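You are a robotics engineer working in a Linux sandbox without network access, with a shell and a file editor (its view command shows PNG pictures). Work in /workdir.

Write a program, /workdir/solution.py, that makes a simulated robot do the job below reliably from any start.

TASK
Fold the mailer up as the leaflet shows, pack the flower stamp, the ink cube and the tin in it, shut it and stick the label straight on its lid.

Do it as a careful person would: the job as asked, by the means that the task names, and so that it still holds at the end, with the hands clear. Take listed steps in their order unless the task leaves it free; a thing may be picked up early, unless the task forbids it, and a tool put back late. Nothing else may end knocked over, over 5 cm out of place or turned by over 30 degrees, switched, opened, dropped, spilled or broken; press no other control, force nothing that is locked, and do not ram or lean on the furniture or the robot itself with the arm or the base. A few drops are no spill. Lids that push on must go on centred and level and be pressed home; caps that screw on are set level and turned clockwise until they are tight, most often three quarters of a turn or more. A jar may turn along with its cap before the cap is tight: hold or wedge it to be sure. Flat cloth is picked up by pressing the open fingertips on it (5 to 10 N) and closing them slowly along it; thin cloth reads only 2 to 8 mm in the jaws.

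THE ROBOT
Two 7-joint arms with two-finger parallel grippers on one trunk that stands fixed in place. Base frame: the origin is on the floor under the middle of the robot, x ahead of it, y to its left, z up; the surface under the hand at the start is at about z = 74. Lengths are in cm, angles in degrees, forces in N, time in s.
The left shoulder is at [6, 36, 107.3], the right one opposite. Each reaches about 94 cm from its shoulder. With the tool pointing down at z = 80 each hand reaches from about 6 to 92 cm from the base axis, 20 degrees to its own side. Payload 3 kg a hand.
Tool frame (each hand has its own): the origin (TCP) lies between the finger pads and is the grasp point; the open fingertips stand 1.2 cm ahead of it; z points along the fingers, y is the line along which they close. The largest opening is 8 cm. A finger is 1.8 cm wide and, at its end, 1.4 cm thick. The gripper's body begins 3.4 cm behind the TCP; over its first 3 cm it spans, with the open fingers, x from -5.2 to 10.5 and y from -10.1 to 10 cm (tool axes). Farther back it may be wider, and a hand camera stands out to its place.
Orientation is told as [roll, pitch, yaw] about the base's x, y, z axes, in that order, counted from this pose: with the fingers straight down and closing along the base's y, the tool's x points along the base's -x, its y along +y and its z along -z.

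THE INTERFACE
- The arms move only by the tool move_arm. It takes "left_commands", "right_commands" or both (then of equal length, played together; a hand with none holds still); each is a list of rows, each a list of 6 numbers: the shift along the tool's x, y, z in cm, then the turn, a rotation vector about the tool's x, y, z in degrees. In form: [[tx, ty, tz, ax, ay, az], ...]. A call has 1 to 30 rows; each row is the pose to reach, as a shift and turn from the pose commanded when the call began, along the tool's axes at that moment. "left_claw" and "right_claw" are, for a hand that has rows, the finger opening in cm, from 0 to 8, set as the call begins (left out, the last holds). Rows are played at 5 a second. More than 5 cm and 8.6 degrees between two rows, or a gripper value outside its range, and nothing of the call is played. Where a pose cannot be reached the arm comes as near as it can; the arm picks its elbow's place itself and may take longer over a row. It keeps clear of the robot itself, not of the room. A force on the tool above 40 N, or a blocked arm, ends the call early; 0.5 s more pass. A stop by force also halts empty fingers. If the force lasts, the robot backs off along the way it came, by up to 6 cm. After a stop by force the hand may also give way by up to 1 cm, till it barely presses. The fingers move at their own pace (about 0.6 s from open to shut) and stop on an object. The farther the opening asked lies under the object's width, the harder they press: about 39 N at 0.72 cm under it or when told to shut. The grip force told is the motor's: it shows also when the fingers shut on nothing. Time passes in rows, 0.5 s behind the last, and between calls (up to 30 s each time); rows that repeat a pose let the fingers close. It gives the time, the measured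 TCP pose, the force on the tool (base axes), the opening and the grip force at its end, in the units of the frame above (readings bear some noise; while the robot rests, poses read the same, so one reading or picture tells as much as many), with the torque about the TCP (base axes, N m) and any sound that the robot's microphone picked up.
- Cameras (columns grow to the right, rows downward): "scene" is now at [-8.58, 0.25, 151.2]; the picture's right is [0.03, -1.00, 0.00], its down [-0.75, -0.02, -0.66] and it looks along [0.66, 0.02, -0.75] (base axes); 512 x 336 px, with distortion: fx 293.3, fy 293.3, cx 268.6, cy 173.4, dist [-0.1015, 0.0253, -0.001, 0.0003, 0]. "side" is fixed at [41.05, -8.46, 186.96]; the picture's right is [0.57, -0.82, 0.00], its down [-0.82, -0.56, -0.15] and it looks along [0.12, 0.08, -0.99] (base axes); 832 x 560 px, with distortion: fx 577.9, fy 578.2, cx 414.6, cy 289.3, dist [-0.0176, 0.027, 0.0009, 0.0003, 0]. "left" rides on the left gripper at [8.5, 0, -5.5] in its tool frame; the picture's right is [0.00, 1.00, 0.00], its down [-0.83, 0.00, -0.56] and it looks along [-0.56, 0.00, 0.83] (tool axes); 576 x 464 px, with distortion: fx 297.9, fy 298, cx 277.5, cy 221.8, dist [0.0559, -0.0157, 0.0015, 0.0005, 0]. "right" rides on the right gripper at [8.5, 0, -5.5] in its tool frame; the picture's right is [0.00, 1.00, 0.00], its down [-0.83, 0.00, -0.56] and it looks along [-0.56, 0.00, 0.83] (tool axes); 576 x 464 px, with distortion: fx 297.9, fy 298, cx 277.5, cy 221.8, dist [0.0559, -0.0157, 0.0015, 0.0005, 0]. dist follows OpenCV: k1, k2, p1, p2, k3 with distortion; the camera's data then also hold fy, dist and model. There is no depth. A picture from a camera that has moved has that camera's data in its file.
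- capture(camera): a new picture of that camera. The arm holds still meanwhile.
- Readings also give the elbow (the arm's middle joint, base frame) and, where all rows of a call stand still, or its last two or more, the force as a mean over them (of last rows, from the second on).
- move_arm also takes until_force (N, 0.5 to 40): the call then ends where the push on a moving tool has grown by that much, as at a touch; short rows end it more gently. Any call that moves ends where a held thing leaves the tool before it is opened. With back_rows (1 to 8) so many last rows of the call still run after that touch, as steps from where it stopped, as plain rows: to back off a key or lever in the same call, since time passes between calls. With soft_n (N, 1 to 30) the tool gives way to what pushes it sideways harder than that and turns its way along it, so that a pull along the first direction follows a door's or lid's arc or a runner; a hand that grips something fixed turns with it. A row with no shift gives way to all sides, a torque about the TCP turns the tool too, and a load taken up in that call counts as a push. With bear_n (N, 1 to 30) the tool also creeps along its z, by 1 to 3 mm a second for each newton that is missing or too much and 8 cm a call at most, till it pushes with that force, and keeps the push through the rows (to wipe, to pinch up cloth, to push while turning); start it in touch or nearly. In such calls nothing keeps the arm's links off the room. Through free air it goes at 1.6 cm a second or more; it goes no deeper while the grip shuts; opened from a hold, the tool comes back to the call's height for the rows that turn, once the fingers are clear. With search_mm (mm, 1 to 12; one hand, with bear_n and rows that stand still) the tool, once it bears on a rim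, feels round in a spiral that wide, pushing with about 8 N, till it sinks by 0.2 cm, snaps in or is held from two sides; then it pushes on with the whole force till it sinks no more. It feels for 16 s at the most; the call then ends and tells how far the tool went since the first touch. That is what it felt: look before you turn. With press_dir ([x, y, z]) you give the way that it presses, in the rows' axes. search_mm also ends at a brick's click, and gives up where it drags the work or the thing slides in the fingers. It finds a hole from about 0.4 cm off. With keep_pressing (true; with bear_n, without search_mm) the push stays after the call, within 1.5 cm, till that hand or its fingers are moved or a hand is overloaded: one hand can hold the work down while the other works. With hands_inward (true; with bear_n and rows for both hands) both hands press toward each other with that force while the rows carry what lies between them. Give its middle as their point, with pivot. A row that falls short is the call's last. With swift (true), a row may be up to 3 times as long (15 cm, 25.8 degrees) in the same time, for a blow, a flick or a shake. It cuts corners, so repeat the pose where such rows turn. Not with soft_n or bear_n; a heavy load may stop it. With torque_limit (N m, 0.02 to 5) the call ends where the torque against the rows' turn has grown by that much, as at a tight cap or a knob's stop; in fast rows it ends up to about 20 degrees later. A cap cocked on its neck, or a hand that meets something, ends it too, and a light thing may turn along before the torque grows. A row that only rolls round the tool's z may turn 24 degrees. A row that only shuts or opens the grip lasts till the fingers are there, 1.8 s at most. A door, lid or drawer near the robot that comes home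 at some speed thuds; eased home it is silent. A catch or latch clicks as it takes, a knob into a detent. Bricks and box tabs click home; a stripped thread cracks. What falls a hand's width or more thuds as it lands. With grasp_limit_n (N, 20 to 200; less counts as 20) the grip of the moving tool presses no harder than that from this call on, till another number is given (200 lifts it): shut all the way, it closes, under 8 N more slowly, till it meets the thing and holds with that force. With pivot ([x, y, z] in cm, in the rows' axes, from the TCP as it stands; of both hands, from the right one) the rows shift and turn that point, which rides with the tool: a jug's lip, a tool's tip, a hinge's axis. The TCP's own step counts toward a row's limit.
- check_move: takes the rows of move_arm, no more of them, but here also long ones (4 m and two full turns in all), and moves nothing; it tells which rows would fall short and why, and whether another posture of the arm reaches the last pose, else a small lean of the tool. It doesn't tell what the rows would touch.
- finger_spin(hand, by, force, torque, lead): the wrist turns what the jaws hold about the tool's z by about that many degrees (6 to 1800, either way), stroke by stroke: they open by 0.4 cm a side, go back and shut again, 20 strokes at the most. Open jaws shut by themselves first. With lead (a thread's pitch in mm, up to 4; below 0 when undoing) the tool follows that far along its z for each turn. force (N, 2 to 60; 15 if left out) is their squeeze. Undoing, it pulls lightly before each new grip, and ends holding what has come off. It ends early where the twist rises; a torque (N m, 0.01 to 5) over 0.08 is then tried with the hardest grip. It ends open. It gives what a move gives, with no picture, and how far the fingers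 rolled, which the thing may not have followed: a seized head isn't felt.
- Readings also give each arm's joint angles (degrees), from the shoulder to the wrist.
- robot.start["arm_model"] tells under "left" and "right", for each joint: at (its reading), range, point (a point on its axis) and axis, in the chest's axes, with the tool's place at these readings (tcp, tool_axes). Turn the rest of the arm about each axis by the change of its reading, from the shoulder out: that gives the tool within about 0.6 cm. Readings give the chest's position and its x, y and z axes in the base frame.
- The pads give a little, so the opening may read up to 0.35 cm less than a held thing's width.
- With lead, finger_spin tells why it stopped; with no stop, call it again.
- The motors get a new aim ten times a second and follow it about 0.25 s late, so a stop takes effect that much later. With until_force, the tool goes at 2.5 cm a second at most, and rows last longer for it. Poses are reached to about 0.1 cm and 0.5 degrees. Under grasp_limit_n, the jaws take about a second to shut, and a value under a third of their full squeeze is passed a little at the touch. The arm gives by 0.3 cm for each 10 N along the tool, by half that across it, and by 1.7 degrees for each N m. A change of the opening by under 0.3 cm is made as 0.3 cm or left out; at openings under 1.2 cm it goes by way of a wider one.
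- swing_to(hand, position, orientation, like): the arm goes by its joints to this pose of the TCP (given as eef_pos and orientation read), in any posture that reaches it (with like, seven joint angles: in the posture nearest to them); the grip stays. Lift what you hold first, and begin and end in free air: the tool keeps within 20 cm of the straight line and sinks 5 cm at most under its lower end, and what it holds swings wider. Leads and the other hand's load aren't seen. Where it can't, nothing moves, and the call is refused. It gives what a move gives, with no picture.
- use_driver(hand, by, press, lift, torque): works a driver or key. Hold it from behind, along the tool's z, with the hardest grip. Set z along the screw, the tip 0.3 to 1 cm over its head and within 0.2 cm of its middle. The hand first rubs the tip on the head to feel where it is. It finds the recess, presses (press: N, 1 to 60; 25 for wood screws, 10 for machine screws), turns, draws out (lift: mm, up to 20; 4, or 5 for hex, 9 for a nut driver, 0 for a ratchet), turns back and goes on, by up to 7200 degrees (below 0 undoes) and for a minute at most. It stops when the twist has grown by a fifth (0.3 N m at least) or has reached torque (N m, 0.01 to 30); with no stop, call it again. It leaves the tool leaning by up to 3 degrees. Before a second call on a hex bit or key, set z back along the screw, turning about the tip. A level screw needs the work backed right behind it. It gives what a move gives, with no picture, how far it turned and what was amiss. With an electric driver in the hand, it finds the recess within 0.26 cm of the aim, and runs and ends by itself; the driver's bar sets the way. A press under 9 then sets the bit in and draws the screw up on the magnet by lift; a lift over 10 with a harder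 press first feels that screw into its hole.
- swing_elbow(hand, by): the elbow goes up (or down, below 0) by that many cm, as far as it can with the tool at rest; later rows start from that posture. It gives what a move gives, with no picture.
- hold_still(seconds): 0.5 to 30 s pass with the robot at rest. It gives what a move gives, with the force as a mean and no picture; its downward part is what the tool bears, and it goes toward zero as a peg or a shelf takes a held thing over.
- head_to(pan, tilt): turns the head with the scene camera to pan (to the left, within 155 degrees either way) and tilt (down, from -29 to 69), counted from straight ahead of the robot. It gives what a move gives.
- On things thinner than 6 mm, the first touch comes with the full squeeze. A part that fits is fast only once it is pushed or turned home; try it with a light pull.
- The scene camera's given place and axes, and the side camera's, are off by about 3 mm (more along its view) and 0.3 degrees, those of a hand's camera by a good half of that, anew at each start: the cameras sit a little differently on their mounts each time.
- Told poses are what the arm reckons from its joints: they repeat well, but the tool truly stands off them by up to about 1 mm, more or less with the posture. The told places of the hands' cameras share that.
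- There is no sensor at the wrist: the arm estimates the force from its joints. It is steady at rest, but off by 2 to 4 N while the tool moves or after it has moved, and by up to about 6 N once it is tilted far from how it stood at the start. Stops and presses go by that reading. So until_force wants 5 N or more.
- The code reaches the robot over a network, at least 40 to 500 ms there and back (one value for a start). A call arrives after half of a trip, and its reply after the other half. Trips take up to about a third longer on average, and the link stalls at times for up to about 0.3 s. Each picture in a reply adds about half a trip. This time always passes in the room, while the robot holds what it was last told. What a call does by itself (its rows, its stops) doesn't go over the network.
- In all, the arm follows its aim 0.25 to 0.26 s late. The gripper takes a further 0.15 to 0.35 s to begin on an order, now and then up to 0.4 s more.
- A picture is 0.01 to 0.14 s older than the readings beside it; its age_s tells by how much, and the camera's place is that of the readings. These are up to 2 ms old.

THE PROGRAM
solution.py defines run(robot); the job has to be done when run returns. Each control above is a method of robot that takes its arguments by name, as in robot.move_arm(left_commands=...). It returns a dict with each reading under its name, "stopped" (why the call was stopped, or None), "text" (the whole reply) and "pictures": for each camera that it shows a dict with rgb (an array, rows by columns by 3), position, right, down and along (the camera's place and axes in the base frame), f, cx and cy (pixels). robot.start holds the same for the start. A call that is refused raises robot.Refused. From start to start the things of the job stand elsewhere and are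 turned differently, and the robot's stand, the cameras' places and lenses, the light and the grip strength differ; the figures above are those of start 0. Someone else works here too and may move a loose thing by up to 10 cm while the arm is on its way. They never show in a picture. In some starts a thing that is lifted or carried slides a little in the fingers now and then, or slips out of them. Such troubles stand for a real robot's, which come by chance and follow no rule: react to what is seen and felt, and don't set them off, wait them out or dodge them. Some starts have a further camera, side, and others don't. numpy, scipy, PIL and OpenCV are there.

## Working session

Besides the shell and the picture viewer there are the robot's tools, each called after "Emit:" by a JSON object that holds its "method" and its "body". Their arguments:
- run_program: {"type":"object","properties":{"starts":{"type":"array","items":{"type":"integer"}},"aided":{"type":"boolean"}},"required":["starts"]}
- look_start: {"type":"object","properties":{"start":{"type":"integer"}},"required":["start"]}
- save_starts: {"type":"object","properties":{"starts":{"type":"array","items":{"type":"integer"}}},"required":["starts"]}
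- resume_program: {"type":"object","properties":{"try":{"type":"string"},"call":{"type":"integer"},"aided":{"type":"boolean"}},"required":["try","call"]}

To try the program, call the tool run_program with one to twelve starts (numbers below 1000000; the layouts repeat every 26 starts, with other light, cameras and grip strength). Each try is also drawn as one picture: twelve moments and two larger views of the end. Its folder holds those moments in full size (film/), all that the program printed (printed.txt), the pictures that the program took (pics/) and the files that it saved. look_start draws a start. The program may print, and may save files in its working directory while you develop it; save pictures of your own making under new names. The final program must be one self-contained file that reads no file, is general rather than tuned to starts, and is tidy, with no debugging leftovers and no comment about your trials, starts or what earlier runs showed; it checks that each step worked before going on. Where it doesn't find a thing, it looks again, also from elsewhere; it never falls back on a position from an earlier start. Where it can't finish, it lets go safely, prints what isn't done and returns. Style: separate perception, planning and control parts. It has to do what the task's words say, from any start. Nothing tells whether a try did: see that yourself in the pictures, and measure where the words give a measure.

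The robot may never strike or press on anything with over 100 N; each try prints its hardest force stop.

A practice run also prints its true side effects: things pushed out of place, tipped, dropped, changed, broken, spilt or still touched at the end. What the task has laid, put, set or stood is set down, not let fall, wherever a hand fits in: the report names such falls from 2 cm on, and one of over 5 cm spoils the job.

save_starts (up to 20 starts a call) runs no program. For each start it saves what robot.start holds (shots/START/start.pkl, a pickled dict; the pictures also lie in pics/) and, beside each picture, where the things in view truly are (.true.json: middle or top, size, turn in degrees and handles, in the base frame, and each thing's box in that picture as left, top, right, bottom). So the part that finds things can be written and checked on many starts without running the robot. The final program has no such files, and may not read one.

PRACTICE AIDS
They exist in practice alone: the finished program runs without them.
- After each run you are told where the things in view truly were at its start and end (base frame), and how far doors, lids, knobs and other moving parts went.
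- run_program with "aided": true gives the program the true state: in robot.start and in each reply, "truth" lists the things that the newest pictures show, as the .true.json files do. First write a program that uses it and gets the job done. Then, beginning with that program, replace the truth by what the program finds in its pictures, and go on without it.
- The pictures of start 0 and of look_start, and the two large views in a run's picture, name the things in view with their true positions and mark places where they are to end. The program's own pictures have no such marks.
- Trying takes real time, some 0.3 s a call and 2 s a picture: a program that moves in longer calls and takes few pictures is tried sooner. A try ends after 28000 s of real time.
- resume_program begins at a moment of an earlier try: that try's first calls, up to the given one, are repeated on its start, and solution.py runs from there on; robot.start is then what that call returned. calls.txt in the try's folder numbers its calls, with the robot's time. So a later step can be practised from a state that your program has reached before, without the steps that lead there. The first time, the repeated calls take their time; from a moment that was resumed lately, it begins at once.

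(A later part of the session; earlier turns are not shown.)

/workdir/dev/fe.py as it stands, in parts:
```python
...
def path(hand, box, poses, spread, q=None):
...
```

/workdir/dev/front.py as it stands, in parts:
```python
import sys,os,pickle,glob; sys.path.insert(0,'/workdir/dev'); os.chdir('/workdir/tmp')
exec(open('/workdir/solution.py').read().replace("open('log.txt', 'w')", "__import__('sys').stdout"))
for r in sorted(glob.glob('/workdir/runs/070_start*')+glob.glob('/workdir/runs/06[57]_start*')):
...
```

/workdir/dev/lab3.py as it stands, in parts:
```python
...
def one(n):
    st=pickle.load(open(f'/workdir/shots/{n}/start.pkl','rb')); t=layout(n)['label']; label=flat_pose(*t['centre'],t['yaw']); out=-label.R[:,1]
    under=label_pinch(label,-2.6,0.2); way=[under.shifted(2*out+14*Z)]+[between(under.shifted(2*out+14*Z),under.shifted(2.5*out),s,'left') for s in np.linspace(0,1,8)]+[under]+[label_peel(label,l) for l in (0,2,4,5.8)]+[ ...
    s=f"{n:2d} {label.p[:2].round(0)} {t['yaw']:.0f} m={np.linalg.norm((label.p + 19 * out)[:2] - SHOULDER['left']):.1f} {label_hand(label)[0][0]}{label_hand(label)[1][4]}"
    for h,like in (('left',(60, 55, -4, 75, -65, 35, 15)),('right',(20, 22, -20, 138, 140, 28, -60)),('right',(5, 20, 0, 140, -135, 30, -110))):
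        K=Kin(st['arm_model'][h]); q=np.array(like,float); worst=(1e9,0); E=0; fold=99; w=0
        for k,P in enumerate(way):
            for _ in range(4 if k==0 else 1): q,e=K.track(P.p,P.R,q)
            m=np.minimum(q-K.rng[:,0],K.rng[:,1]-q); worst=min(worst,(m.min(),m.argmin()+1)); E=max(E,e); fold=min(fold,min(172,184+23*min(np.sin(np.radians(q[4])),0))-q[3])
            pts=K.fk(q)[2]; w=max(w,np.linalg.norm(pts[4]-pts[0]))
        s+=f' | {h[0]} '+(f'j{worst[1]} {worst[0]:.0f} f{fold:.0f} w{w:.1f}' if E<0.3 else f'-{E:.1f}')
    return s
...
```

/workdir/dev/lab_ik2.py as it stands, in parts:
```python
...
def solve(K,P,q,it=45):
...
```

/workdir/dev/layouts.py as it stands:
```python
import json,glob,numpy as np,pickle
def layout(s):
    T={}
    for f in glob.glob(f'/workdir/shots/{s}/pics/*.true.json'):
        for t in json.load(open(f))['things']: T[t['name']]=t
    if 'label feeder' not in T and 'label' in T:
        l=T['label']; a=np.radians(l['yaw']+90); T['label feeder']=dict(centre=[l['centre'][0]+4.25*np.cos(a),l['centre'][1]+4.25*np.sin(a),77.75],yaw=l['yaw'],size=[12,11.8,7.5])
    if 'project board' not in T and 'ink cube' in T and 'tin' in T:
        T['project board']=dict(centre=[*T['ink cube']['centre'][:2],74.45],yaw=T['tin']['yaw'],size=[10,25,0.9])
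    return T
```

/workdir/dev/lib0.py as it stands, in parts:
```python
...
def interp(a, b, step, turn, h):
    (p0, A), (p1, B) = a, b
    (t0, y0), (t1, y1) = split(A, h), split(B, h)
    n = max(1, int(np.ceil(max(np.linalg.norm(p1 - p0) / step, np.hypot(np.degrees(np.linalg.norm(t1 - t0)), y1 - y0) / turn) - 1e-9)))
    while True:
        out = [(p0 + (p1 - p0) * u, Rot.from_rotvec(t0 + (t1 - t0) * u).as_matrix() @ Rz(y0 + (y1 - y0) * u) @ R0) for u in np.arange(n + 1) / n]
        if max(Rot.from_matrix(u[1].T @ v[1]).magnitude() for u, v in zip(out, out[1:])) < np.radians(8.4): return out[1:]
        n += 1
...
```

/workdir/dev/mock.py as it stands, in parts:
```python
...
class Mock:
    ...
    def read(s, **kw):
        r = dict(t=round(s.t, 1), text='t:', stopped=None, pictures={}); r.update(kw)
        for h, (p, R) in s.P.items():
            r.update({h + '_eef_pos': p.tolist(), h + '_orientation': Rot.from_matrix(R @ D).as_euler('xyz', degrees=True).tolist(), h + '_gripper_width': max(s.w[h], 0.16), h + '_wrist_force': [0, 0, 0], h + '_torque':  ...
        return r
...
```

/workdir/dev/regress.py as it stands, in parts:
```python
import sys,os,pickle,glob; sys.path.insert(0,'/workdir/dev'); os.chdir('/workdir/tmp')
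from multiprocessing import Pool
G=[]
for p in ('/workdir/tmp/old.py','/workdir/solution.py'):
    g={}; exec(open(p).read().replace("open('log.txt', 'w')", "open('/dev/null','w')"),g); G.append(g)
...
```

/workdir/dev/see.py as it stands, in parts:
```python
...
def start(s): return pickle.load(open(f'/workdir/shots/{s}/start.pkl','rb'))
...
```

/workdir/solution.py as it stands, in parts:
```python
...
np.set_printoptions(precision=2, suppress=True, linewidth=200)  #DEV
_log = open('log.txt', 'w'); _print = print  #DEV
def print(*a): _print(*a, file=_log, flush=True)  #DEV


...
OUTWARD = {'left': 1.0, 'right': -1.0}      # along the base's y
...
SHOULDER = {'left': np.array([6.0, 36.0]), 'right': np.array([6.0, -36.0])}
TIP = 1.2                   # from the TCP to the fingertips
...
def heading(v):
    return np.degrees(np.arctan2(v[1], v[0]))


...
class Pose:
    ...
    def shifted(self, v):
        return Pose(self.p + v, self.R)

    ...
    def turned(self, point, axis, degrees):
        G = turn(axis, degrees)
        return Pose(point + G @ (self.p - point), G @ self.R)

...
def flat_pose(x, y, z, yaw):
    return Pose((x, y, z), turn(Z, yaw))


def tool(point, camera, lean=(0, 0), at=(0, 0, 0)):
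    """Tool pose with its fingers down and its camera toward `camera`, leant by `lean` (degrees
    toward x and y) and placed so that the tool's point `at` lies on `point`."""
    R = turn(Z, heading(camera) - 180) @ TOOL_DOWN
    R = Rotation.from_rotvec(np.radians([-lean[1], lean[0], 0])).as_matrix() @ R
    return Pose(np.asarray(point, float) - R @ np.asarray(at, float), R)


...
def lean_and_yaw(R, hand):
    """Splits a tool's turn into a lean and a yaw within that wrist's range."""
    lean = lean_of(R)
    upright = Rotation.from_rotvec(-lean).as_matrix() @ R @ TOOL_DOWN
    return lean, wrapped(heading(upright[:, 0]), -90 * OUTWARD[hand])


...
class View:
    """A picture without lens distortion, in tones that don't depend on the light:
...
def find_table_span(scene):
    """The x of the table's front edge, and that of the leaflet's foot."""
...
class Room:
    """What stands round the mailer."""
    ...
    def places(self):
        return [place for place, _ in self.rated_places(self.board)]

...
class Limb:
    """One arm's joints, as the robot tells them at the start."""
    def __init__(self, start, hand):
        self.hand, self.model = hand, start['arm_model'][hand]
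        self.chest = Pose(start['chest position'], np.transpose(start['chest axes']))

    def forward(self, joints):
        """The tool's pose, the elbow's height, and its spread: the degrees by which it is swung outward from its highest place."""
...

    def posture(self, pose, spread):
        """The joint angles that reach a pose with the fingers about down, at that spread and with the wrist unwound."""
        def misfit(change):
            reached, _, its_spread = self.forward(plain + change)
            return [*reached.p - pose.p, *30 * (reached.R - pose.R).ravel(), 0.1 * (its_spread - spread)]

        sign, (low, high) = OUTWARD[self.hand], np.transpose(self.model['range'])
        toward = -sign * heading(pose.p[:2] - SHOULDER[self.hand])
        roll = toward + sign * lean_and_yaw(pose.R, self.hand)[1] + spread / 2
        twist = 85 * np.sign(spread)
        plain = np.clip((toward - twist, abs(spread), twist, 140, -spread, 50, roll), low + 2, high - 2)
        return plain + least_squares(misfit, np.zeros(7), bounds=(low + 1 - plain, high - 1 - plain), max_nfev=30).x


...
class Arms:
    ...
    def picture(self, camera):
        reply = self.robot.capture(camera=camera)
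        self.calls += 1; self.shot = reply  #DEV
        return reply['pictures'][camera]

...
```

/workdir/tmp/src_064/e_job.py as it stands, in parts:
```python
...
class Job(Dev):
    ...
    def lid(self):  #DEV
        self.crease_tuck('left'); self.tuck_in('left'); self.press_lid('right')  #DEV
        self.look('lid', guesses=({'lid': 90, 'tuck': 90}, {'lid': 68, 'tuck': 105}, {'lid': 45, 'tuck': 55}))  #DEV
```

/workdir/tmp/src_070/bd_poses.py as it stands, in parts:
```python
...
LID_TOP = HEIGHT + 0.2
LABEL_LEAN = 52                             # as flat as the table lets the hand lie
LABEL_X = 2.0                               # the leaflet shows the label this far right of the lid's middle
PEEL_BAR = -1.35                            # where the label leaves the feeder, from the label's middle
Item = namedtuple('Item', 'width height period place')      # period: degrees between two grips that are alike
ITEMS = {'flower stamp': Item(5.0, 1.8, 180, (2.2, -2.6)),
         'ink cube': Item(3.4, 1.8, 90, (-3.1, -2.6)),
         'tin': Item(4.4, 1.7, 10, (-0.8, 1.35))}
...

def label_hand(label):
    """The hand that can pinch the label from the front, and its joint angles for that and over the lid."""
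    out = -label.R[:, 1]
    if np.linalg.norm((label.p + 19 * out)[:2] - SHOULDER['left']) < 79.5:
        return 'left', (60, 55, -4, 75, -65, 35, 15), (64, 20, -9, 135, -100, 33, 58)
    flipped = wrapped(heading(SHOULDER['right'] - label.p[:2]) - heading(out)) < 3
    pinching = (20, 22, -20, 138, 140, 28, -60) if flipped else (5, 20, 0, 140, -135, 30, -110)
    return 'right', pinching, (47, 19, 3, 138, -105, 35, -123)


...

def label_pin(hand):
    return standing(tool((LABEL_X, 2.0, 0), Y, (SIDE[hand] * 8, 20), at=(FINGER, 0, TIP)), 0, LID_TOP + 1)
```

```bash
cd /workdir; python3 - <<'E'
import sys; sys.path.insert(0,'dev'); from sub import sub
sub('bc_plan', """    def posture(self, pose, spread):
        \"\"\"The joint angles that reach a pose with the fingers about down, at that spread and with the wrist unwound.\"\"\"
        def misfit(change):
            reached, _, its_spread = self.forward(plain + change)
            return [*reached.p - pose.p, *30 * (reached.R - pose.R).ravel(), 0.1 * (its_spread - spread)]

        sign, (low, high) = OUTWARD[self.hand], np.transpose(self.model['range'])
        toward = -sign * heading(pose.p[:2] - SHOULDER[self.hand])
        roll = toward + sign * lean_and_yaw(pose.R, self.hand)[1] + spread / 2
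        twist = 85 * np.sign(spread)
        plain = np.clip((toward - twist, abs(spread), twist, 140, -spread, 50, roll), low + 2, high - 2)
        return plain + least_squares(misfit, np.zeros(7), bounds=(low + 1 - plain, high - 1 - plain), max_nfev=30).x
""", """    def solve(self, pose, like, wishes):
        \"\"\"The joint angles, searched from `like`, that reach a pose and make wishes(joints, spread) small. Also the misfit left.\"\"\"
        def misfit(change):
            reached, _, spread = self.forward(like + change)
            return [*reached.p - pose.p, *30 * (reached.R - pose.R).ravel(), *wishes(like + change, spread)]

        like = np.clip(like, self.low + 2, self.high - 2)
        fit = least_squares(misfit, np.zeros(7), bounds=(self.low + 1 - like, self.high - 1 - like), max_nfev=30)
        return like + fit.x, np.linalg.norm(fit.fun)

    def posture(self, pose, spread):
        \"\"\"The joint angles that reach a pose with the fingers about down, at that spread and with the wrist unwound.\"\"\"
        sign = OUTWARD[self.hand]
        toward = -sign * heading(pose.p[:2] - SHOULDER[self.hand])
        roll = toward + sign * lean_and_yaw(pose.R, self.hand)[1] + spread / 2
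        twist = 85 * np.sign(spread)
        plain = (toward - twist, abs(spread), twist, 140, -spread, 50, roll)
        return self.solve(pose, plain, lambda _, its_spread: [0.1 * (its_spread - spread)])[0]

    def easy_posture(self, pose, like):
        \"\"\"Joint angles near `like` that reach a pose, and their strain: how near they come to the joints' ends,
        to a stretched arm, or to one so folded that the wrist meets the upper arm.\"\"\"
        def strains(joints, _):
            folded = 184 + 23 * min(np.sin(np.radians(joints[4])), 0)
            margins = np.array([*joints - self.low, *self.high - joints, joints[3] - 30, folded - joints[3]])
            return [*0.04 * np.maximum(20 - margins, 0), *0.002 * (joints - like)]

        return self.solve(pose, like, strains)
""")
sub('bc_plan', """        self.chest = Pose(start['chest position'], np.transpose(start['chest axes']))
""", """        self.chest = Pose(start['chest position'], np.transpose(start['chest axes']))
        self.low, self.high = np.transpose(self.model['range'])
""")
s=open('src/bd_poses.py').read(); i=s.index('def label_hand'); j=s.index('def label_pin(')
s=s[:i]+'''def over_label(point, skew):
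    """Jaws on a label that runs along y, leaning toward its near end and turned sideways in their own plane by `skew`."""
    pose = tool(point, -X, (0, -LABEL_LEAN), at=(0, 0, TIP))
    return pose.turned(np.asarray(point, float), pose.R[:, 1], skew)


def label_pinch(label, skew, height, along=-2.6):
    return label @ over_label((0, along, height), skew)


def label_peel(label, skew, length):
    """Holds the label's free end with that length peeled off the feeder."""
    slope = np.radians(np.interp(length, [0, 2], [38, 52]))
    return label_pinch(label, skew, (1.6 + length) * np.sin(slope), PEEL_BAR + length - (1.6 + length) * np.cos(slope))


def label_laid(skew, height):
    """Holds the label's near end that high over the lid, while its far end stays on its place."""
    reach = np.sqrt(6.7 ** 2 - (1.08 * height) ** 2)
    return over_label((LABEL_X, 4.0 - reach, LID_TOP + height), skew)


def label_grasps(limbs, label, box):
    """The ways to take the label and to lay it, those that strain the arm least first."""
    rated = []
    for skew in (0, -14, 14):
        for hand, pinching, laying in LABEL_POSTURES:
            pinching, strain = limbs[hand].easy_posture(label_pinch(label, skew, 0.2).shifted(-1.5 * label.R[:, 1]), pinching)
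            laying, more = limbs[hand].easy_posture(box @ label_laid(skew, 2).shifted(-3 * Y), laying)
            rated.append((np.hypot(strain, more) + 0.01 * abs(skew), Grasp(hand, skew, pinching, laying)))
    self_rated[:] = sorted(rated, key=lambda pair: pair[0])  #DEV
    return [grasp for _, grasp in sorted(rated, key=lambda pair: pair[0])]
self_rated = []  #DEV


'''+s[j:]
open('src/bd_poses.py','w').write(s)
sub('bd_poses', """Item = namedtuple(""", """LABEL_POSTURES = (('left', (60, 55, -4, 75, -65, 35, 15), (64, 20, -9, 135, -100, 33, 58)),     # at the feeder, over the lid
                  ('right', (20, 22, -20, 138, 140, 28, -60), (47, 19, 3, 138, -105, 35, -123)),
                  ('right', (5, 20, 0, 140, -135, 30, -110), (47, 19, 3, 138, -105, 35, -123)))
Grasp = namedtuple('Grasp', 'hand skew pinching laying')
Item = namedtuple(""")
sub('bd_poses', "(2.2, -2.6)", "(2.2, -3.05)"); sub('bd_poses', "(-3.1, -2.6)", "(-3.1, -3.05)")
E
./build all; cat > dev/lab4.py <<'E'
import sys,os,pickle,time; sys.path.insert(0,'/workdir/dev'); os.chdir('/workdir/tmp')
from layouts import layout
from multiprocessing import Pool
exec(open('/workdir/solution.py').read().replace("open('log.txt', 'w')", "__import__('sys').stdout"))
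def one(n):
    st=pickle.load(open(f'/workdir/shots/{n}/start.pkl','rb')); T=layout(n); t=T['label']; label=flat_pose(*t['centre'],t['yaw']); b=T['project board']
    room=Room(*find_table_span(View(st['pictures']['scene'])),flat_pose(*b['centre'][:2],74.9,b['yaw']),label); box=room.places()[1]; t0=time.time()
    label_grasps({h:Limb(st,h) for h in OUTWARD},label,box); g=self_rated[0][1]
    return f"{n:2d} {label.p[:2].round(0)} {t['yaw']:.0f} box{box.p[:2].round(0)} {time.time()-t0:.0f}s {np.int32(g.pinching)} {np.int32(g.laying)} "+' '.join(f"{g.hand[0]}{'f' if g.pinching[4]>0 else ''}{g.skew}:{c:.2f}" for c,g in self_rated[:4])
for r in Pool(2).map(one,range(26)): print(re.sub(' +',' ',r))
E
OMP_NUM_THREADS=1 python3 dev/lab4.py
```

```text
 0 [ 63. -34.] -69 box[47. 4.] 0s [ 19 21 -20 137 143 36 -65] [ 51 20 4 136 -104 43 -119] rf0:0.03 rf14:0.23 r0:0.61 r14:0.64
 1 [ 60. -28.] -90 box[47. 12.] 1s [ 11 17 2 142 -136 38 -118] [ 55 30 9 119 -79 58 -136] r-14:0.23 l0:0.25 l-14:0.40 l14:0.43
 2 [ 61. -34.] -73 box[47. 6.] 1s [ 15 20 -19 141 126 44 -54] [ 46 19 6 138 -128 38 -102] rf14:0.22 rf0:0.23 l-14:0.60 r0:0.66
 3 [ 60. -48.] -90 box[46. -2.] 1s [ 7 20 -26 142 129 45 -53] [ 42 13 4 148 -139 38 -95] rf14:0.25 rf0:0.34 r0:0.69 r14:0.71
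 4 [ 62. -39.] -98 box[46. 1.] 1s [ 4 19 -3 139 -140 34 -116] [ 52 20 6 137 -87 53 -128] r-14:0.20 l-14:0.50 rf-14:0.52 rf14:0.58
 5 [ 60. -49.] -66 box[47. -0.] 0s [ 5 23 -29 138 116 48 -59] [ 51 16 0 143 -111 41 -114] rf0:0.08 rf-14:0.21 rf14:0.29 r0:0.74
 6 [ 63. -27.] -63 box[46. 10.] 1s [ 23 22 -17 136 144 34 -66] [ 54 24 7 129 -97 46 -123] rf0:0.04 rf14:0.21 l-14:0.33 r0:0.59
 7 [ 48. -30.] -107 box[47. 12.] 1s [ 70 47 -7 92 -86 31 34] [ 95 17 -48 149 -122 30 80] l0:0.25 l14:0.42 l-14:0.43 rf0:0.43
 8 [ 58. -37.] -94 box[47. 2.] 0s [ 62 69 -6 55 -69 27 17] [ 58 16 -8 142 -134 35 84] l-14:0.24 r-14:0.27 l0:0.41 rf14:0.52
 9 [ 53. -29.] -84 box[47. 12.] 1s [ 69 56 -6 75 -63 50 27] [ 110 26 -62 149 -126 22 90] l0:0.23 r-14:0.37 l-14:0.47 l14:0.47
10 [ 66. -27.] -113 box[46. 1.] 0s [ 11 25 3 129 -120 36 -119] [ 49 17 4 141 -108 43 -115] r0:0.05 l0:0.07 l14:0.20 r-14:0.25
11 [ 54. -50.] -68 box[47. -2.] 1s [ 4 17 -32 148 117 49 -65] [ 54 15 -3 144 -112 40 -113] rf0:0.11 rf-14:0.22 rf14:0.29 r0:0.90
12 [ 53. -35.] -59 box[45. 8.] 1s [ 15 12 -23 154 129 44 -71] [ 53 22 6 133 -99 46 -121] rf0:0.07 rf14:0.25 rf-14:0.62 r0:0.92
13 [ 54. -21.] -111 box[50. 16.] 1s [ 31 15 -2 146 -115 41 -110] [ 53 33 7 115 -93 46 -132] r0:0.16 r14:0.21 l0:0.22 r-14:0.30
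14 [ 51. -37.] -110 box[46. 4.] 1s [ 67 58 -6 73 -76 29 19] [ 70 16 -16 143 -109 38 67] l0:0.08 l14:0.20 l-14:0.27 r0:0.30
15 [ 65. -34.] -74 box[46. 1.] 1s [ 50 32 -47 137 148 40 -50] [ 50 16 3 142 -108 43 -115] rf0:0.19 rf14:0.23 r0:0.57 r14:0.61
16 [ 45. -25.] -67 box[46. 17.] 1s [ 74 55 -3 76 -54 67 36] [ 112 20 -67 156 -132 27 92] l0:0.43 rf14:0.62 l14:0.73 l-14:0.82
17 [ 65. -26.] -105 box[46. 2.] 0s [ 10 23 3 131 -133 33 -114] [ 50 17 4 141 -108 43 -116] r0:0.03 l0:0.05 l14:0.20 r-14:0.23
18 [ 59. -28.] -71 box[46. 10.] 1s [ 19 17 -16 144 133 42 -57] [ 50 23 7 132 -120 39 -107] rf14:0.20 l0:0.32 l-14:0.34 rf0:0.45
19 [ 45. -36.] -74 box[46. 6.] 1s [ 75 62 -4 64 -63 53 33] [ 60 12 -11 149 -139 37 88] l-14:0.27 l0:0.65 rf14:0.69 rf0:0.72
20 [ 55. -30.] -114 box[47. 10.] 1s [ 31 14 -14 148 -127 37 -105] [ 53 25 6 128 -98 45 -124] r0:0.13 l0:0.21 rf0:0.31 r-14:0.34
21 [ 56. -31.] -108 box[47. 9.] 1s [ 9 13 2 149 -139 38 -104] [ 53 24 6 130 -99 45 -123] r0:0.05 l0:0.19 l14:0.30 l-14:0.31
22 [ 72. -40.] -57 box[51. 1.] 1s [ 11 33 -22 119 114 44 -49] [ 46 20 1 136 -112 40 -117] rf0:0.08 rf-14:0.21 rf14:0.29 r0:0.46
23 [ 49. -22.] -106 box[44. 16.] 1s [123 71 -57 144 144 5 48] [ 56 29 9 120 -91 49 -128] rf0:0.34 r0:0.43 r14:0.48 rf-14:0.52
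24 [ 58. -40.] -120 box[44. -2.] 1s [ 58 71 -2 52 -69 21 -2] [ 68 20 -7 136 -97 42 61] l0:0.08 l-14:0.26 r0:0.28 r-14:0.32
25 [ 55. -38.] -76 box[46. 2.] 1s [ 42 17 -47 152 148 43 -65] [ 50 18 4 140 -107 43 -116] rf0:0.20 rf14:0.24 r0:0.83 r14:0.85
```

```bash
cd /workdir; python3 - <<'E'
import sys; sys.path.insert(0,'dev'); from sub import sub
sub('bd_poses', """            pinching, strain = limbs[hand].easy_posture(label_pinch(label, skew, 0.2).shifted(-1.5 * label.R[:, 1]), pinching)
            laying, more = limbs[hand].easy_posture(box @ label_laid(skew, 2).shifted(-3 * Y), laying)
            rated.append((np.hypot(strain, more) + 0.01 * abs(skew), Grasp(hand, skew, pinching, laying)))
""", """            pinching, strain = limbs[hand].easy_posture(label_pinch(label, skew, 0.2, -5), pinching)
            _, peeling_strain = limbs[hand].easy_posture(label_peel(label, skew, 1), pinching)
            laying, laying_strain = limbs[hand].easy_posture(box @ label_laid(skew, 2).shifted(-3 * Y), laying)
            rated.append((max(strain, peeling_strain, laying_strain) + 0.02 * abs(skew), Grasp(hand, skew, pinching, laying)))
""")
E
./build all; OMP_NUM_THREADS=1 python3 dev/lab4.py; grep -h -A1 "see .* label" runs/070_start*/log.txt runs/067_start*/log.txt| grep swung | cut -c1-110
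```

```text
 0 [ 63. -34.] -69 box[47. 4.] 1s [ 19 20 -20 139 143 36 -66] [ 51 20 4 136 -104 43 -119] rf0:0.02 rf14:0.35 r0:0.63 r14:0.80
 1 [ 60. -28.] -90 box[47. 12.] 1s [ 64 57 -7 74 -67 41 22] [ 93 17 -46 149 -122 31 79] l0:0.25 r-14:0.37 l-14:0.53 r0:0.55
 2 [ 61. -34.] -73 box[47. 6.] 1s [ 54 27 -51 144 149 43 -55] [ 51 21 5 135 -103 44 -120] rf0:0.23 rf14:0.34 r0:0.68 l-14:0.73
 3 [ 60. -48.] -90 box[46. -2.] 1s [ 44 29 -54 145 151 43 -52] [ 58 14 -7 145 -112 40 -112] rf0:0.33 rf14:0.37 r0:0.70 r14:0.87
 4 [ 62. -39.] -98 box[46. 1.] 1s [ 4 18 -2 140 -141 35 -115] [ 52 20 6 137 -87 53 -128] r-14:0.33 r0:0.61 rf0:0.65 rf-14:0.68
 5 [ 60. -49.] -66 box[47. -0.] 1s [ 5 22 -29 139 116 49 -60] [ 51 16 0 143 -111 41 -114] rf0:0.07 rf-14:0.33 rf14:0.40 r0:0.76
 6 [ 63. -27.] -63 box[46. 10.] 1s [ 23 21 -17 138 143 35 -67] [ 54 24 7 129 -97 46 -123] rf0:0.04 rf14:0.34 l-14:0.45 r0:0.61
 7 [ 48. -30.] -107 box[47. 12.] 1s [ 70 46 -7 93 -86 31 35] [ 95 17 -48 149 -122 30 80] l0:0.24 rf0:0.43 l-14:0.53 l14:0.56
 8 [ 58. -37.] -94 box[47. 2.] 1s [ 62 67 -6 58 -70 27 19] [ 58 16 -8 142 -134 35 84] l-14:0.37 r-14:0.41 rf14:0.67 l0:0.71
 9 [ 53. -29.] -84 box[47. 12.] 1s [ 69 55 -5 76 -64 50 27] [ 110 26 -62 149 -126 22 90] l0:0.22 r-14:0.55 l-14:0.60 l14:0.60
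10 [ 66. -27.] -113 box[46. 1.] 1s [ 12 24 4 130 -120 36 -118] [ 49 17 4 141 -108 43 -115] r0:0.04 l0:0.07 rf0:0.26 l14:0.33
11 [ 54. -50.] -68 box[47. -2.] 1s [ 4 16 -33 149 116 50 -66] [ 54 15 -3 144 -112 40 -113] rf0:0.08 rf-14:0.35 rf14:0.40 r0:0.92
12 [ 53. -35.] -59 box[45. 8.] 1s [ 9 11 -19 155 128 44 -72] [ 53 22 6 133 -99 46 -121] rf0:0.08 rf14:0.37 rf-14:0.74 r0:0.94
13 [ 54. -21.] -111 box[50. 16.] 1s [ 67 41 -16 102 -108 19 50] [ 83 15 -45 151 -134 31 84] l0:0.18 r0:0.18 rf0:0.30 r14:0.34
14 [ 51. -37.] -110 box[46. 4.] 1s [ 68 57 -7 75 -77 29 21] [ 70 16 -16 143 -109 38 67] l0:0.08 l14:0.32 r0:0.36 l-14:0.38
15 [ 65. -34.] -74 box[46. 1.] 1s [ 51 31 -48 138 148 41 -51] [ 50 16 3 142 -108 43 -115] rf0:0.20 rf14:0.36 r0:0.59 r14:0.76
16 [ 45. -25.] -67 box[46. 17.] 1s [ 75 55 -3 75 -53 68 36] [ 112 20 -67 156 -132 27 92] l0:0.42 rf14:0.82 l14:0.86 l-14:0.96
17 [ 65. -26.] -105 box[46. 2.] 1s [ 10 22 4 133 -133 33 -113] [ 50 17 4 141 -108 43 -116] r0:0.02 l0:0.05 rf0:0.28 l14:0.33
18 [ 59. -28.] -71 box[46. 10.] 1s [ 71 72 -17 48 -40 61 16] [ 102 18 -52 150 -118 29 79] l0:0.30 rf14:0.33 rf0:0.46 l-14:0.47
19 [ 45. -36.] -74 box[46. 6.] 1s [ 76 62 -4 64 -62 54 34] [ 60 12 -11 149 -139 37 88] l-14:0.39 l0:0.65 rf0:0.77 rf14:0.88
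20 [ 55. -30.] -114 box[47. 10.] 1s [ 43 15 -25 148 -126 35 -102] [ 53 25 6 128 -98 45 -124] r0:0.17 l0:0.20 rf0:0.31 l-14:0.45
21 [ 56. -31.] -108 box[47. 9.] 1s [ 19 12 -6 150 -138 37 -102] [ 53 24 6 130 -99 45 -123] r0:0.07 l0:0.18 rf0:0.39 l-14:0.41
22 [ 72. -40.] -57 box[51. 1.] 1s [ 10 32 -23 121 113 44 -49] [ 46 20 1 136 -112 40 -117] rf0:0.08 rf-14:0.33 rf14:0.41 r0:0.48
23 [ 49. -22.] -106 box[44. 16.] 1s [124 70 -57 145 144 4 49] [ 56 29 9 120 -91 49 -128] rf0:0.33 r0:0.48 l0:0.51 rf-14:0.66
24 [ 58. -40.] -120 box[44. -2.] 1s [ 59 69 -3 56 -71 20 0] [ 68 20 -7 136 -97 42 61] l0:0.12 r0:0.28 rf0:0.32 l-14:0.37
25 [ 55. -38.] -76 box[46. 2.] 1s [ 39 16 -45 154 148 43 -67] [ 50 18 4 140 -107 43 -116] rf0:0.19 rf14:0.36 r0:0.86 r14:1.01
   swung 843.2 l None [ 60  55  -4  75 -65  35  15] [ 56  21   3 113 -86  33  25]
   swung 847.2 l None [ 60  55  -4  75 -65  35  15] [ 51  53   9  65 -70  28 -10]
   swung 1000.4 l None [ 60  55  -4  75 -65  35  15] [ 55  31  11  99 -82  40  19]
   swung 795.5 l None [ 60  55  -4  75 -65  35  15] [ 70  44 -15  80 -55  42   9]
   swung 894.3 r None [   5   20    0  140 -135   30 -110] [   0    0   -4  138 -164   10 -103]
   swung 895.2 r None [ 20  22 -20 138 140  28 -60] [-20  -1  -2 143  95  35 -39]
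   swung 832.1 l None [ 60  55  -4  75 -65  35  15] [ 68  60 -10  51 -48  50  -1]
   swung 957.8 l None [ 60  55  -4  75 -65  35  15] [ 78  43 -17  81 -50  51  14]
   swung 839.1 r None [ 20  22 -20 138 140  28 -60] [ -4 -16  -1 160 107  28 -44]
   swung 962.9 r None [   5   20    0  140 -135   30 -110] [   4    0   -8  138 -164   10 -103]
   swung 807.9 l None [ 60  55  -4  75 -65  35  15] [ 51  54  10  64 -71  28 -10]
```

```bash
cd /workdir; python3 - <<'E'
import sys; sys.path.insert(0,'dev'); from sub import sub
s=open('src/bd_poses.py').read(); i=s.index('def label_grasps'); j=s.index('def label_pin(')
s=s[:i]+'''def label_swings(label, box, skew):
    """The poses in free air to which the arm is swung: before the feeder and over the lid."""
    return label_pinch(label, skew, 14, -4.6), box @ label_laid(skew, 6).shifted(8 * Z)


def label_grasps(limbs, label, box):
    """The ways to take the label and to lay it, those that strain the arm least first."""
    def rated(skew, hand, *likes):
        lows = label_peel(label, skew, 0), box @ label_laid(skew, 2).shifted(-3 * Y)
        postures, strains = [], []
        for low, high, joints in zip(lows, label_swings(label, box, skew), likes):
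            for pose in (low, high):
                joints, strain = limbs[hand].easy_posture(pose, joints)
                strains.append(strain)
            postures.append(joints)
        return Grasp(max(strains) + 0.02 * abs(skew) + 0.1 * (hand == 'right'), hand, skew, *postures)

    return sorted((rated(skew, *way) for skew in (0, -14, 14) for way in LABEL_POSTURES), key=lambda grasp: grasp.strain)


'''+s[j:]
s=s.replace("'hand skew pinching laying'","'strain hand skew pinching laying'")
open('src/bd_poses.py','w').write(s)
s=open('dev/lab4.py').read().replace("label_grasps({h:Limb(st,h) for h in OUTWARD},label,box); g=self_rated[0][1]","G=label_grasps({h:Limb(st,h) for h in OUTWARD},label,box); g=G[0]").replace("{c:.2f}\" for c,g in self_rated[:4]","{g.strain:.2f}\" for g in G[:4]")
open('dev/lab4.py','w').write(s)
E
./build all; OMP_NUM_THREADS=1 python3 dev/lab4.py
```

```text
 0 [ 63. -34.] -69 box[47. 4.] 1s [ 21 0 -19 141 126 18 -49] [ 45 8 1 133 -94 35 -141] rf0:0.17 rf14:0.45 r0:0.64 r14:0.82
 1 [ 60. -28.] -90 box[47. 12.] 1s [ 62 43 -4 79 -62 45 11] [ 80 -3 -45 146 -110 30 44] l0:0.25 l-14:0.53 l14:0.56 r-14:0.57
 2 [ 61. -34.] -73 box[47. 6.] 1s [ 50 -4 -47 142 139 14 -61] [ 46 9 1 131 -93 36 -142] rf0:0.29 rf14:0.46 r0:0.69 l-14:0.79
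 3 [ 60. -48.] -90 box[46. -2.] 1s [ 33 -4 -45 142 144 13 -65] [ 53 2 -12 141 -102 31 -137] rf0:0.37 rf14:0.47 r0:0.70 r14:0.88
 4 [ 62. -39.] -98 box[46. 1.] 1s [ 2 -2 -4 144 -123 22 -140] [ 47 7 3 134 -80 49 -149] r-14:0.46 r0:0.62 rf0:0.64 rf-14:0.70
 5 [ 60. -49.] -66 box[47. -0.] 1s [ 5 -1 -28 144 95 34 -40] [ 46 3 -3 139 -100 32 -138] rf0:0.18 rf-14:0.45 rf14:0.50 r0:0.78
 6 [ 63. -27.] -63 box[46. 10.] 1s [ 24 0 -16 139 126 18 -49] [ 48 13 4 127 -87 39 -144] rf0:0.17 l-14:0.45 rf14:0.45 r0:0.62
 7 [ 48. -30.] -107 box[47. 12.] 1s [ 68 31 -4 99 -75 34 18] [ 81 -3 -47 146 -110 30 44] l0:0.24 rf0:0.51 l-14:0.53 l14:0.56
 8 [ 58. -37.] -94 box[47. 2.] 1s [ 60 52 -1 66 -64 31 8] [ 53 5 -14 136 -126 20 63] l-14:0.37 r-14:0.51 rf14:0.69 l0:0.70
 9 [ 53. -29.] -84 box[47. 12.] 1s [ 68 42 -3 81 -60 55 18] [ 124 27 -93 141 -120 4 71] l0:0.22 l-14:0.60 l14:0.60 r-14:0.62
10 [ 66. -27.] -113 box[46. 1.] 1s [ 50 42 -5 83 -72 16 0] [ 60 7 -14 135 -94 33 39] l0:0.06 r0:0.17 l14:0.33 rf0:0.35
11 [ 54. -50.] -68 box[47. -2.] 1s [ 1 -11 -28 154 93 31 -42] [ 49 3 -8 140 -101 31 -137] rf0:0.19 rf-14:0.46 rf14:0.50 r0:0.93
12 [ 53. -35.] -59 box[45. 8.] 1s [ 50 -26 -54 157 109 10 -56] [ 48 10 3 130 -89 39 -142] rf0:0.29 rf14:0.55 rf-14:0.84 r0:0.94
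13 [ 54. -21.] -111 box[50. 16.] 1s [ 60 24 -8 109 -91 21 24] [ 72 -2 -46 145 -120 24 48] l0:0.18 rf0:0.39 r14:0.57 r0:0.59
14 [ 51. -37.] -110 box[46. 4.] 1s [ 65 42 -2 81 -69 33 7] [ 64 3 -21 140 -99 32 42] l0:0.08 l14:0.33 l-14:0.38 r0:0.57
15 [ 65. -34.] -74 box[46. 1.] 1s [ 51 3 -48 137 134 16 -51] [ 45 4 0 138 -97 34 -138] rf0:0.25 rf14:0.46 r0:0.60 r14:0.79
16 [ 45. -25.] -67 box[46. 17.] 1s [ 75 42 -2 79 -52 74 28] [ 130 28 -100 144 -140 3 90] l0:0.42 rf14:0.78 l14:0.86 l-14:0.96
17 [ 65. -26.] -105 box[46. 2.] 1s [ 54 41 -6 84 -70 25 4] [ 59 6 -14 136 -95 33 40] l0:0.06 r0:0.17 l14:0.33 rf0:0.37
18 [ 59. -28.] -71 box[46. 10.] 1s [ 76 59 -24 56 -34 64 8] [ 83 -4 -46 147 -108 32 44] l0:0.30 rf14:0.46 l-14:0.47 rf0:0.50
19 [ 45. -36.] -74 box[46. 6.] 1s [ 75 48 -2 70 -60 58 25] [ 54 0 -17 142 -132 20 66] l-14:0.39 l0:0.54 rf0:0.75 rf14:0.86
20 [ 55. -30.] -114 box[47. 10.] 1s [ 60 36 -6 92 -78 22 11] [ 94 -1 -57 145 -108 30 44] l0:0.20 rf0:0.40 l-14:0.45 l14:0.49
21 [ 56. -31.] -108 box[47. 9.] 1s [ 62 39 -5 87 -71 29 9] [ 87 0 -49 143 -106 29 44] l0:0.18 r0:0.31 l-14:0.41 l14:0.44
22 [ 72. -40.] -57 box[51. 1.] 1s [ 14 14 -25 125 96 37 -32] [ 41 9 -1 132 -99 30 -141] rf0:0.18 rf-14:0.44 r0:0.51 rf14:0.51
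23 [ 49. -22.] -106 box[44. 16.] 1s [132 43 -79 149 132 -10 34] [ 50 19 8 118 -82 44 -147] rf0:0.42 l0:0.51 r14:0.69 l14:0.87
24 [ 58. -40.] -120 box[44. -2.] 1s [ 69 54 -18 67 -41 18 -19] [ 63 7 -11 134 -89 37 38] l0:0.12 rf0:0.39 l-14:0.40 r0:0.40
25 [ 55. -38.] -76 box[46. 2.] 1s [ 38 -15 -43 151 141 11 -72] [ 45 5 0 136 -96 34 -139] rf0:0.28 rf14:0.51 r0:0.85 r14:1.01
```

```bash
cd /workdir; python3 - <<'E'
import sys; sys.path.insert(0,'dev'); from sub import sub
s=open('src/bd_poses.py').read(); i=s.index('def label_grasps'); j=s.index('def label_pin(')
s=s[:i]+'''def label_grasps(limbs, label, box):
    """The ways to take the label and to lay it, those that strain the arm least first."""
    def rated(skew, hand, pinching, laying):
        at_feeder, over_lid = label_swings(label, box, skew)
        poses = ((at_feeder, pinching), (label_peel(label, skew, 0), pinching),
                 (over_lid, laying), (box @ label_laid(skew, 2).shifted(-3 * Y), laying))
        strain = max(limbs[hand].strain(pose, like) for pose, like in poses)
        return Grasp(strain + 0.014 * abs(skew) + 0.1 * (hand == 'right'), hand, skew, pinching, laying)

    return sorted(rated(skew, *posture) for skew in (0, -14, 14) for posture in LABEL_POSTURES)


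'''+s[j:]
open('src/bd_poses.py','w').write(s)
sub('bc_plan', '''    def easy_posture(self, pose, like):
        """Joint angles near `like` that reach a pose, and their strain: how near they come to the joints' ends,
        to a stretched arm, or to one so folded that the wrist meets the upper arm."""
''','''    def strain(self, pose, like):
        """How far from `like` the joints have to be for a pose, and how near to their ends, to a stretched
        arm or to one so folded that the wrist meets the upper arm."""
''')
sub('bc_plan', "*0.002 * (joints - like)]", "*0.004 * (joints - like)]")
sub('bc_plan', "return self.solve(pose, like, strains)", "return self.solve(pose, like, strains)[1]")
s=open('dev/lab4.py').read().replace(" {np.int32(g.pinching)} {np.int32(g.laying)}","")
open('dev/lab4.py','w').write(s)
E
./build all; OMP_NUM_THREADS=1 python3 dev/lab4.py
```

```text
 0 [ 63. -34.] -69 box[47. 4.] 1s rf0:0.22 rf14:0.51 r0:0.85 r14:0.96
 1 [ 60. -28.] -90 box[47. 12.] 1s l0:0.30 l14:0.48 l-14:0.54 r-14:0.55
 2 [ 61. -34.] -73 box[47. 6.] 1s rf0:0.34 rf14:0.49 l-14:0.76 r0:0.89
 3 [ 60. -48.] -90 box[46. -2.] 1s rf0:0.42 rf14:0.49 r0:0.93 r14:1.04
 4 [ 62. -39.] -98 box[46. 1.] 1s r-14:0.46 rf14:0.71 rf0:0.79 r0:0.81
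 5 [ 60. -49.] -66 box[47. -0.] 1s rf0:0.33 rf-14:0.45 rf14:0.60 r0:0.97
 6 [ 63. -27.] -63 box[46. 10.] 1s rf0:0.22 l-14:0.47 rf14:0.51 r0:0.82
 7 [ 48. -30.] -107 box[47. 12.] 1s l0:0.30 l14:0.48 l-14:0.54 r0:0.67
 8 [ 58. -37.] -94 box[47. 2.] 1s l-14:0.38 r-14:0.54 rf14:0.65 l0:0.74
 9 [ 53. -29.] -84 box[47. 12.] 1s l0:0.33 l14:0.53 l-14:0.59 r-14:0.67
10 [ 66. -27.] -113 box[46. 1.] 1s l0:0.12 r0:0.29 l14:0.36 l-14:0.43
11 [ 54. -50.] -68 box[47. -2.] 1s rf0:0.36 rf-14:0.48 rf14:0.63 r0:1.11
12 [ 53. -35.] -59 box[45. 8.] 1s rf0:0.41 rf14:0.63 rf-14:0.81 r0:1.11
13 [ 54. -21.] -111 box[50. 16.] 1s l0:0.27 l14:0.53 r14:0.63 r0:0.64
14 [ 51. -37.] -110 box[46. 4.] 1s l0:0.10 l14:0.35 l-14:0.39 r0:0.54
15 [ 65. -34.] -74 box[46. 1.] 1s rf0:0.29 rf14:0.49 r0:0.82 r14:0.94
16 [ 45. -25.] -67 box[46. 17.] 1s l0:0.50 l14:0.79 rf14:0.81 l-14:0.93
17 [ 65. -26.] -105 box[46. 2.] 1s l0:0.10 r0:0.26 l14:0.36 l-14:0.40
18 [ 59. -28.] -71 box[46. 10.] 1s l0:0.35 rf14:0.48 l-14:0.48 rf0:0.57
19 [ 45. -36.] -74 box[46. 6.] 1s l-14:0.41 l0:0.61 rf0:0.79 rf14:0.81
20 [ 55. -30.] -114 box[47. 10.] 1s l0:0.25 l14:0.41 l-14:0.47 r0:0.67
21 [ 56. -31.] -108 box[47. 9.] 1s l0:0.22 l14:0.37 l-14:0.44 r0:0.52
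22 [ 72. -40.] -57 box[51. 1.] 1s rf0:0.32 rf-14:0.46 rf14:0.60 r0:0.77
23 [ 49. -22.] -106 box[44. 16.] 1s l0:0.53 r14:0.72 l14:0.80 rf0:0.80
24 [ 58. -40.] -120 box[44. -2.] 1s l0:0.22 l-14:0.43 r0:0.47 rf0:0.67
25 [ 55. -38.] -76 box[46. 2.] 1s rf0:0.32 rf14:0.55 r0:1.03 r14:1.13
```

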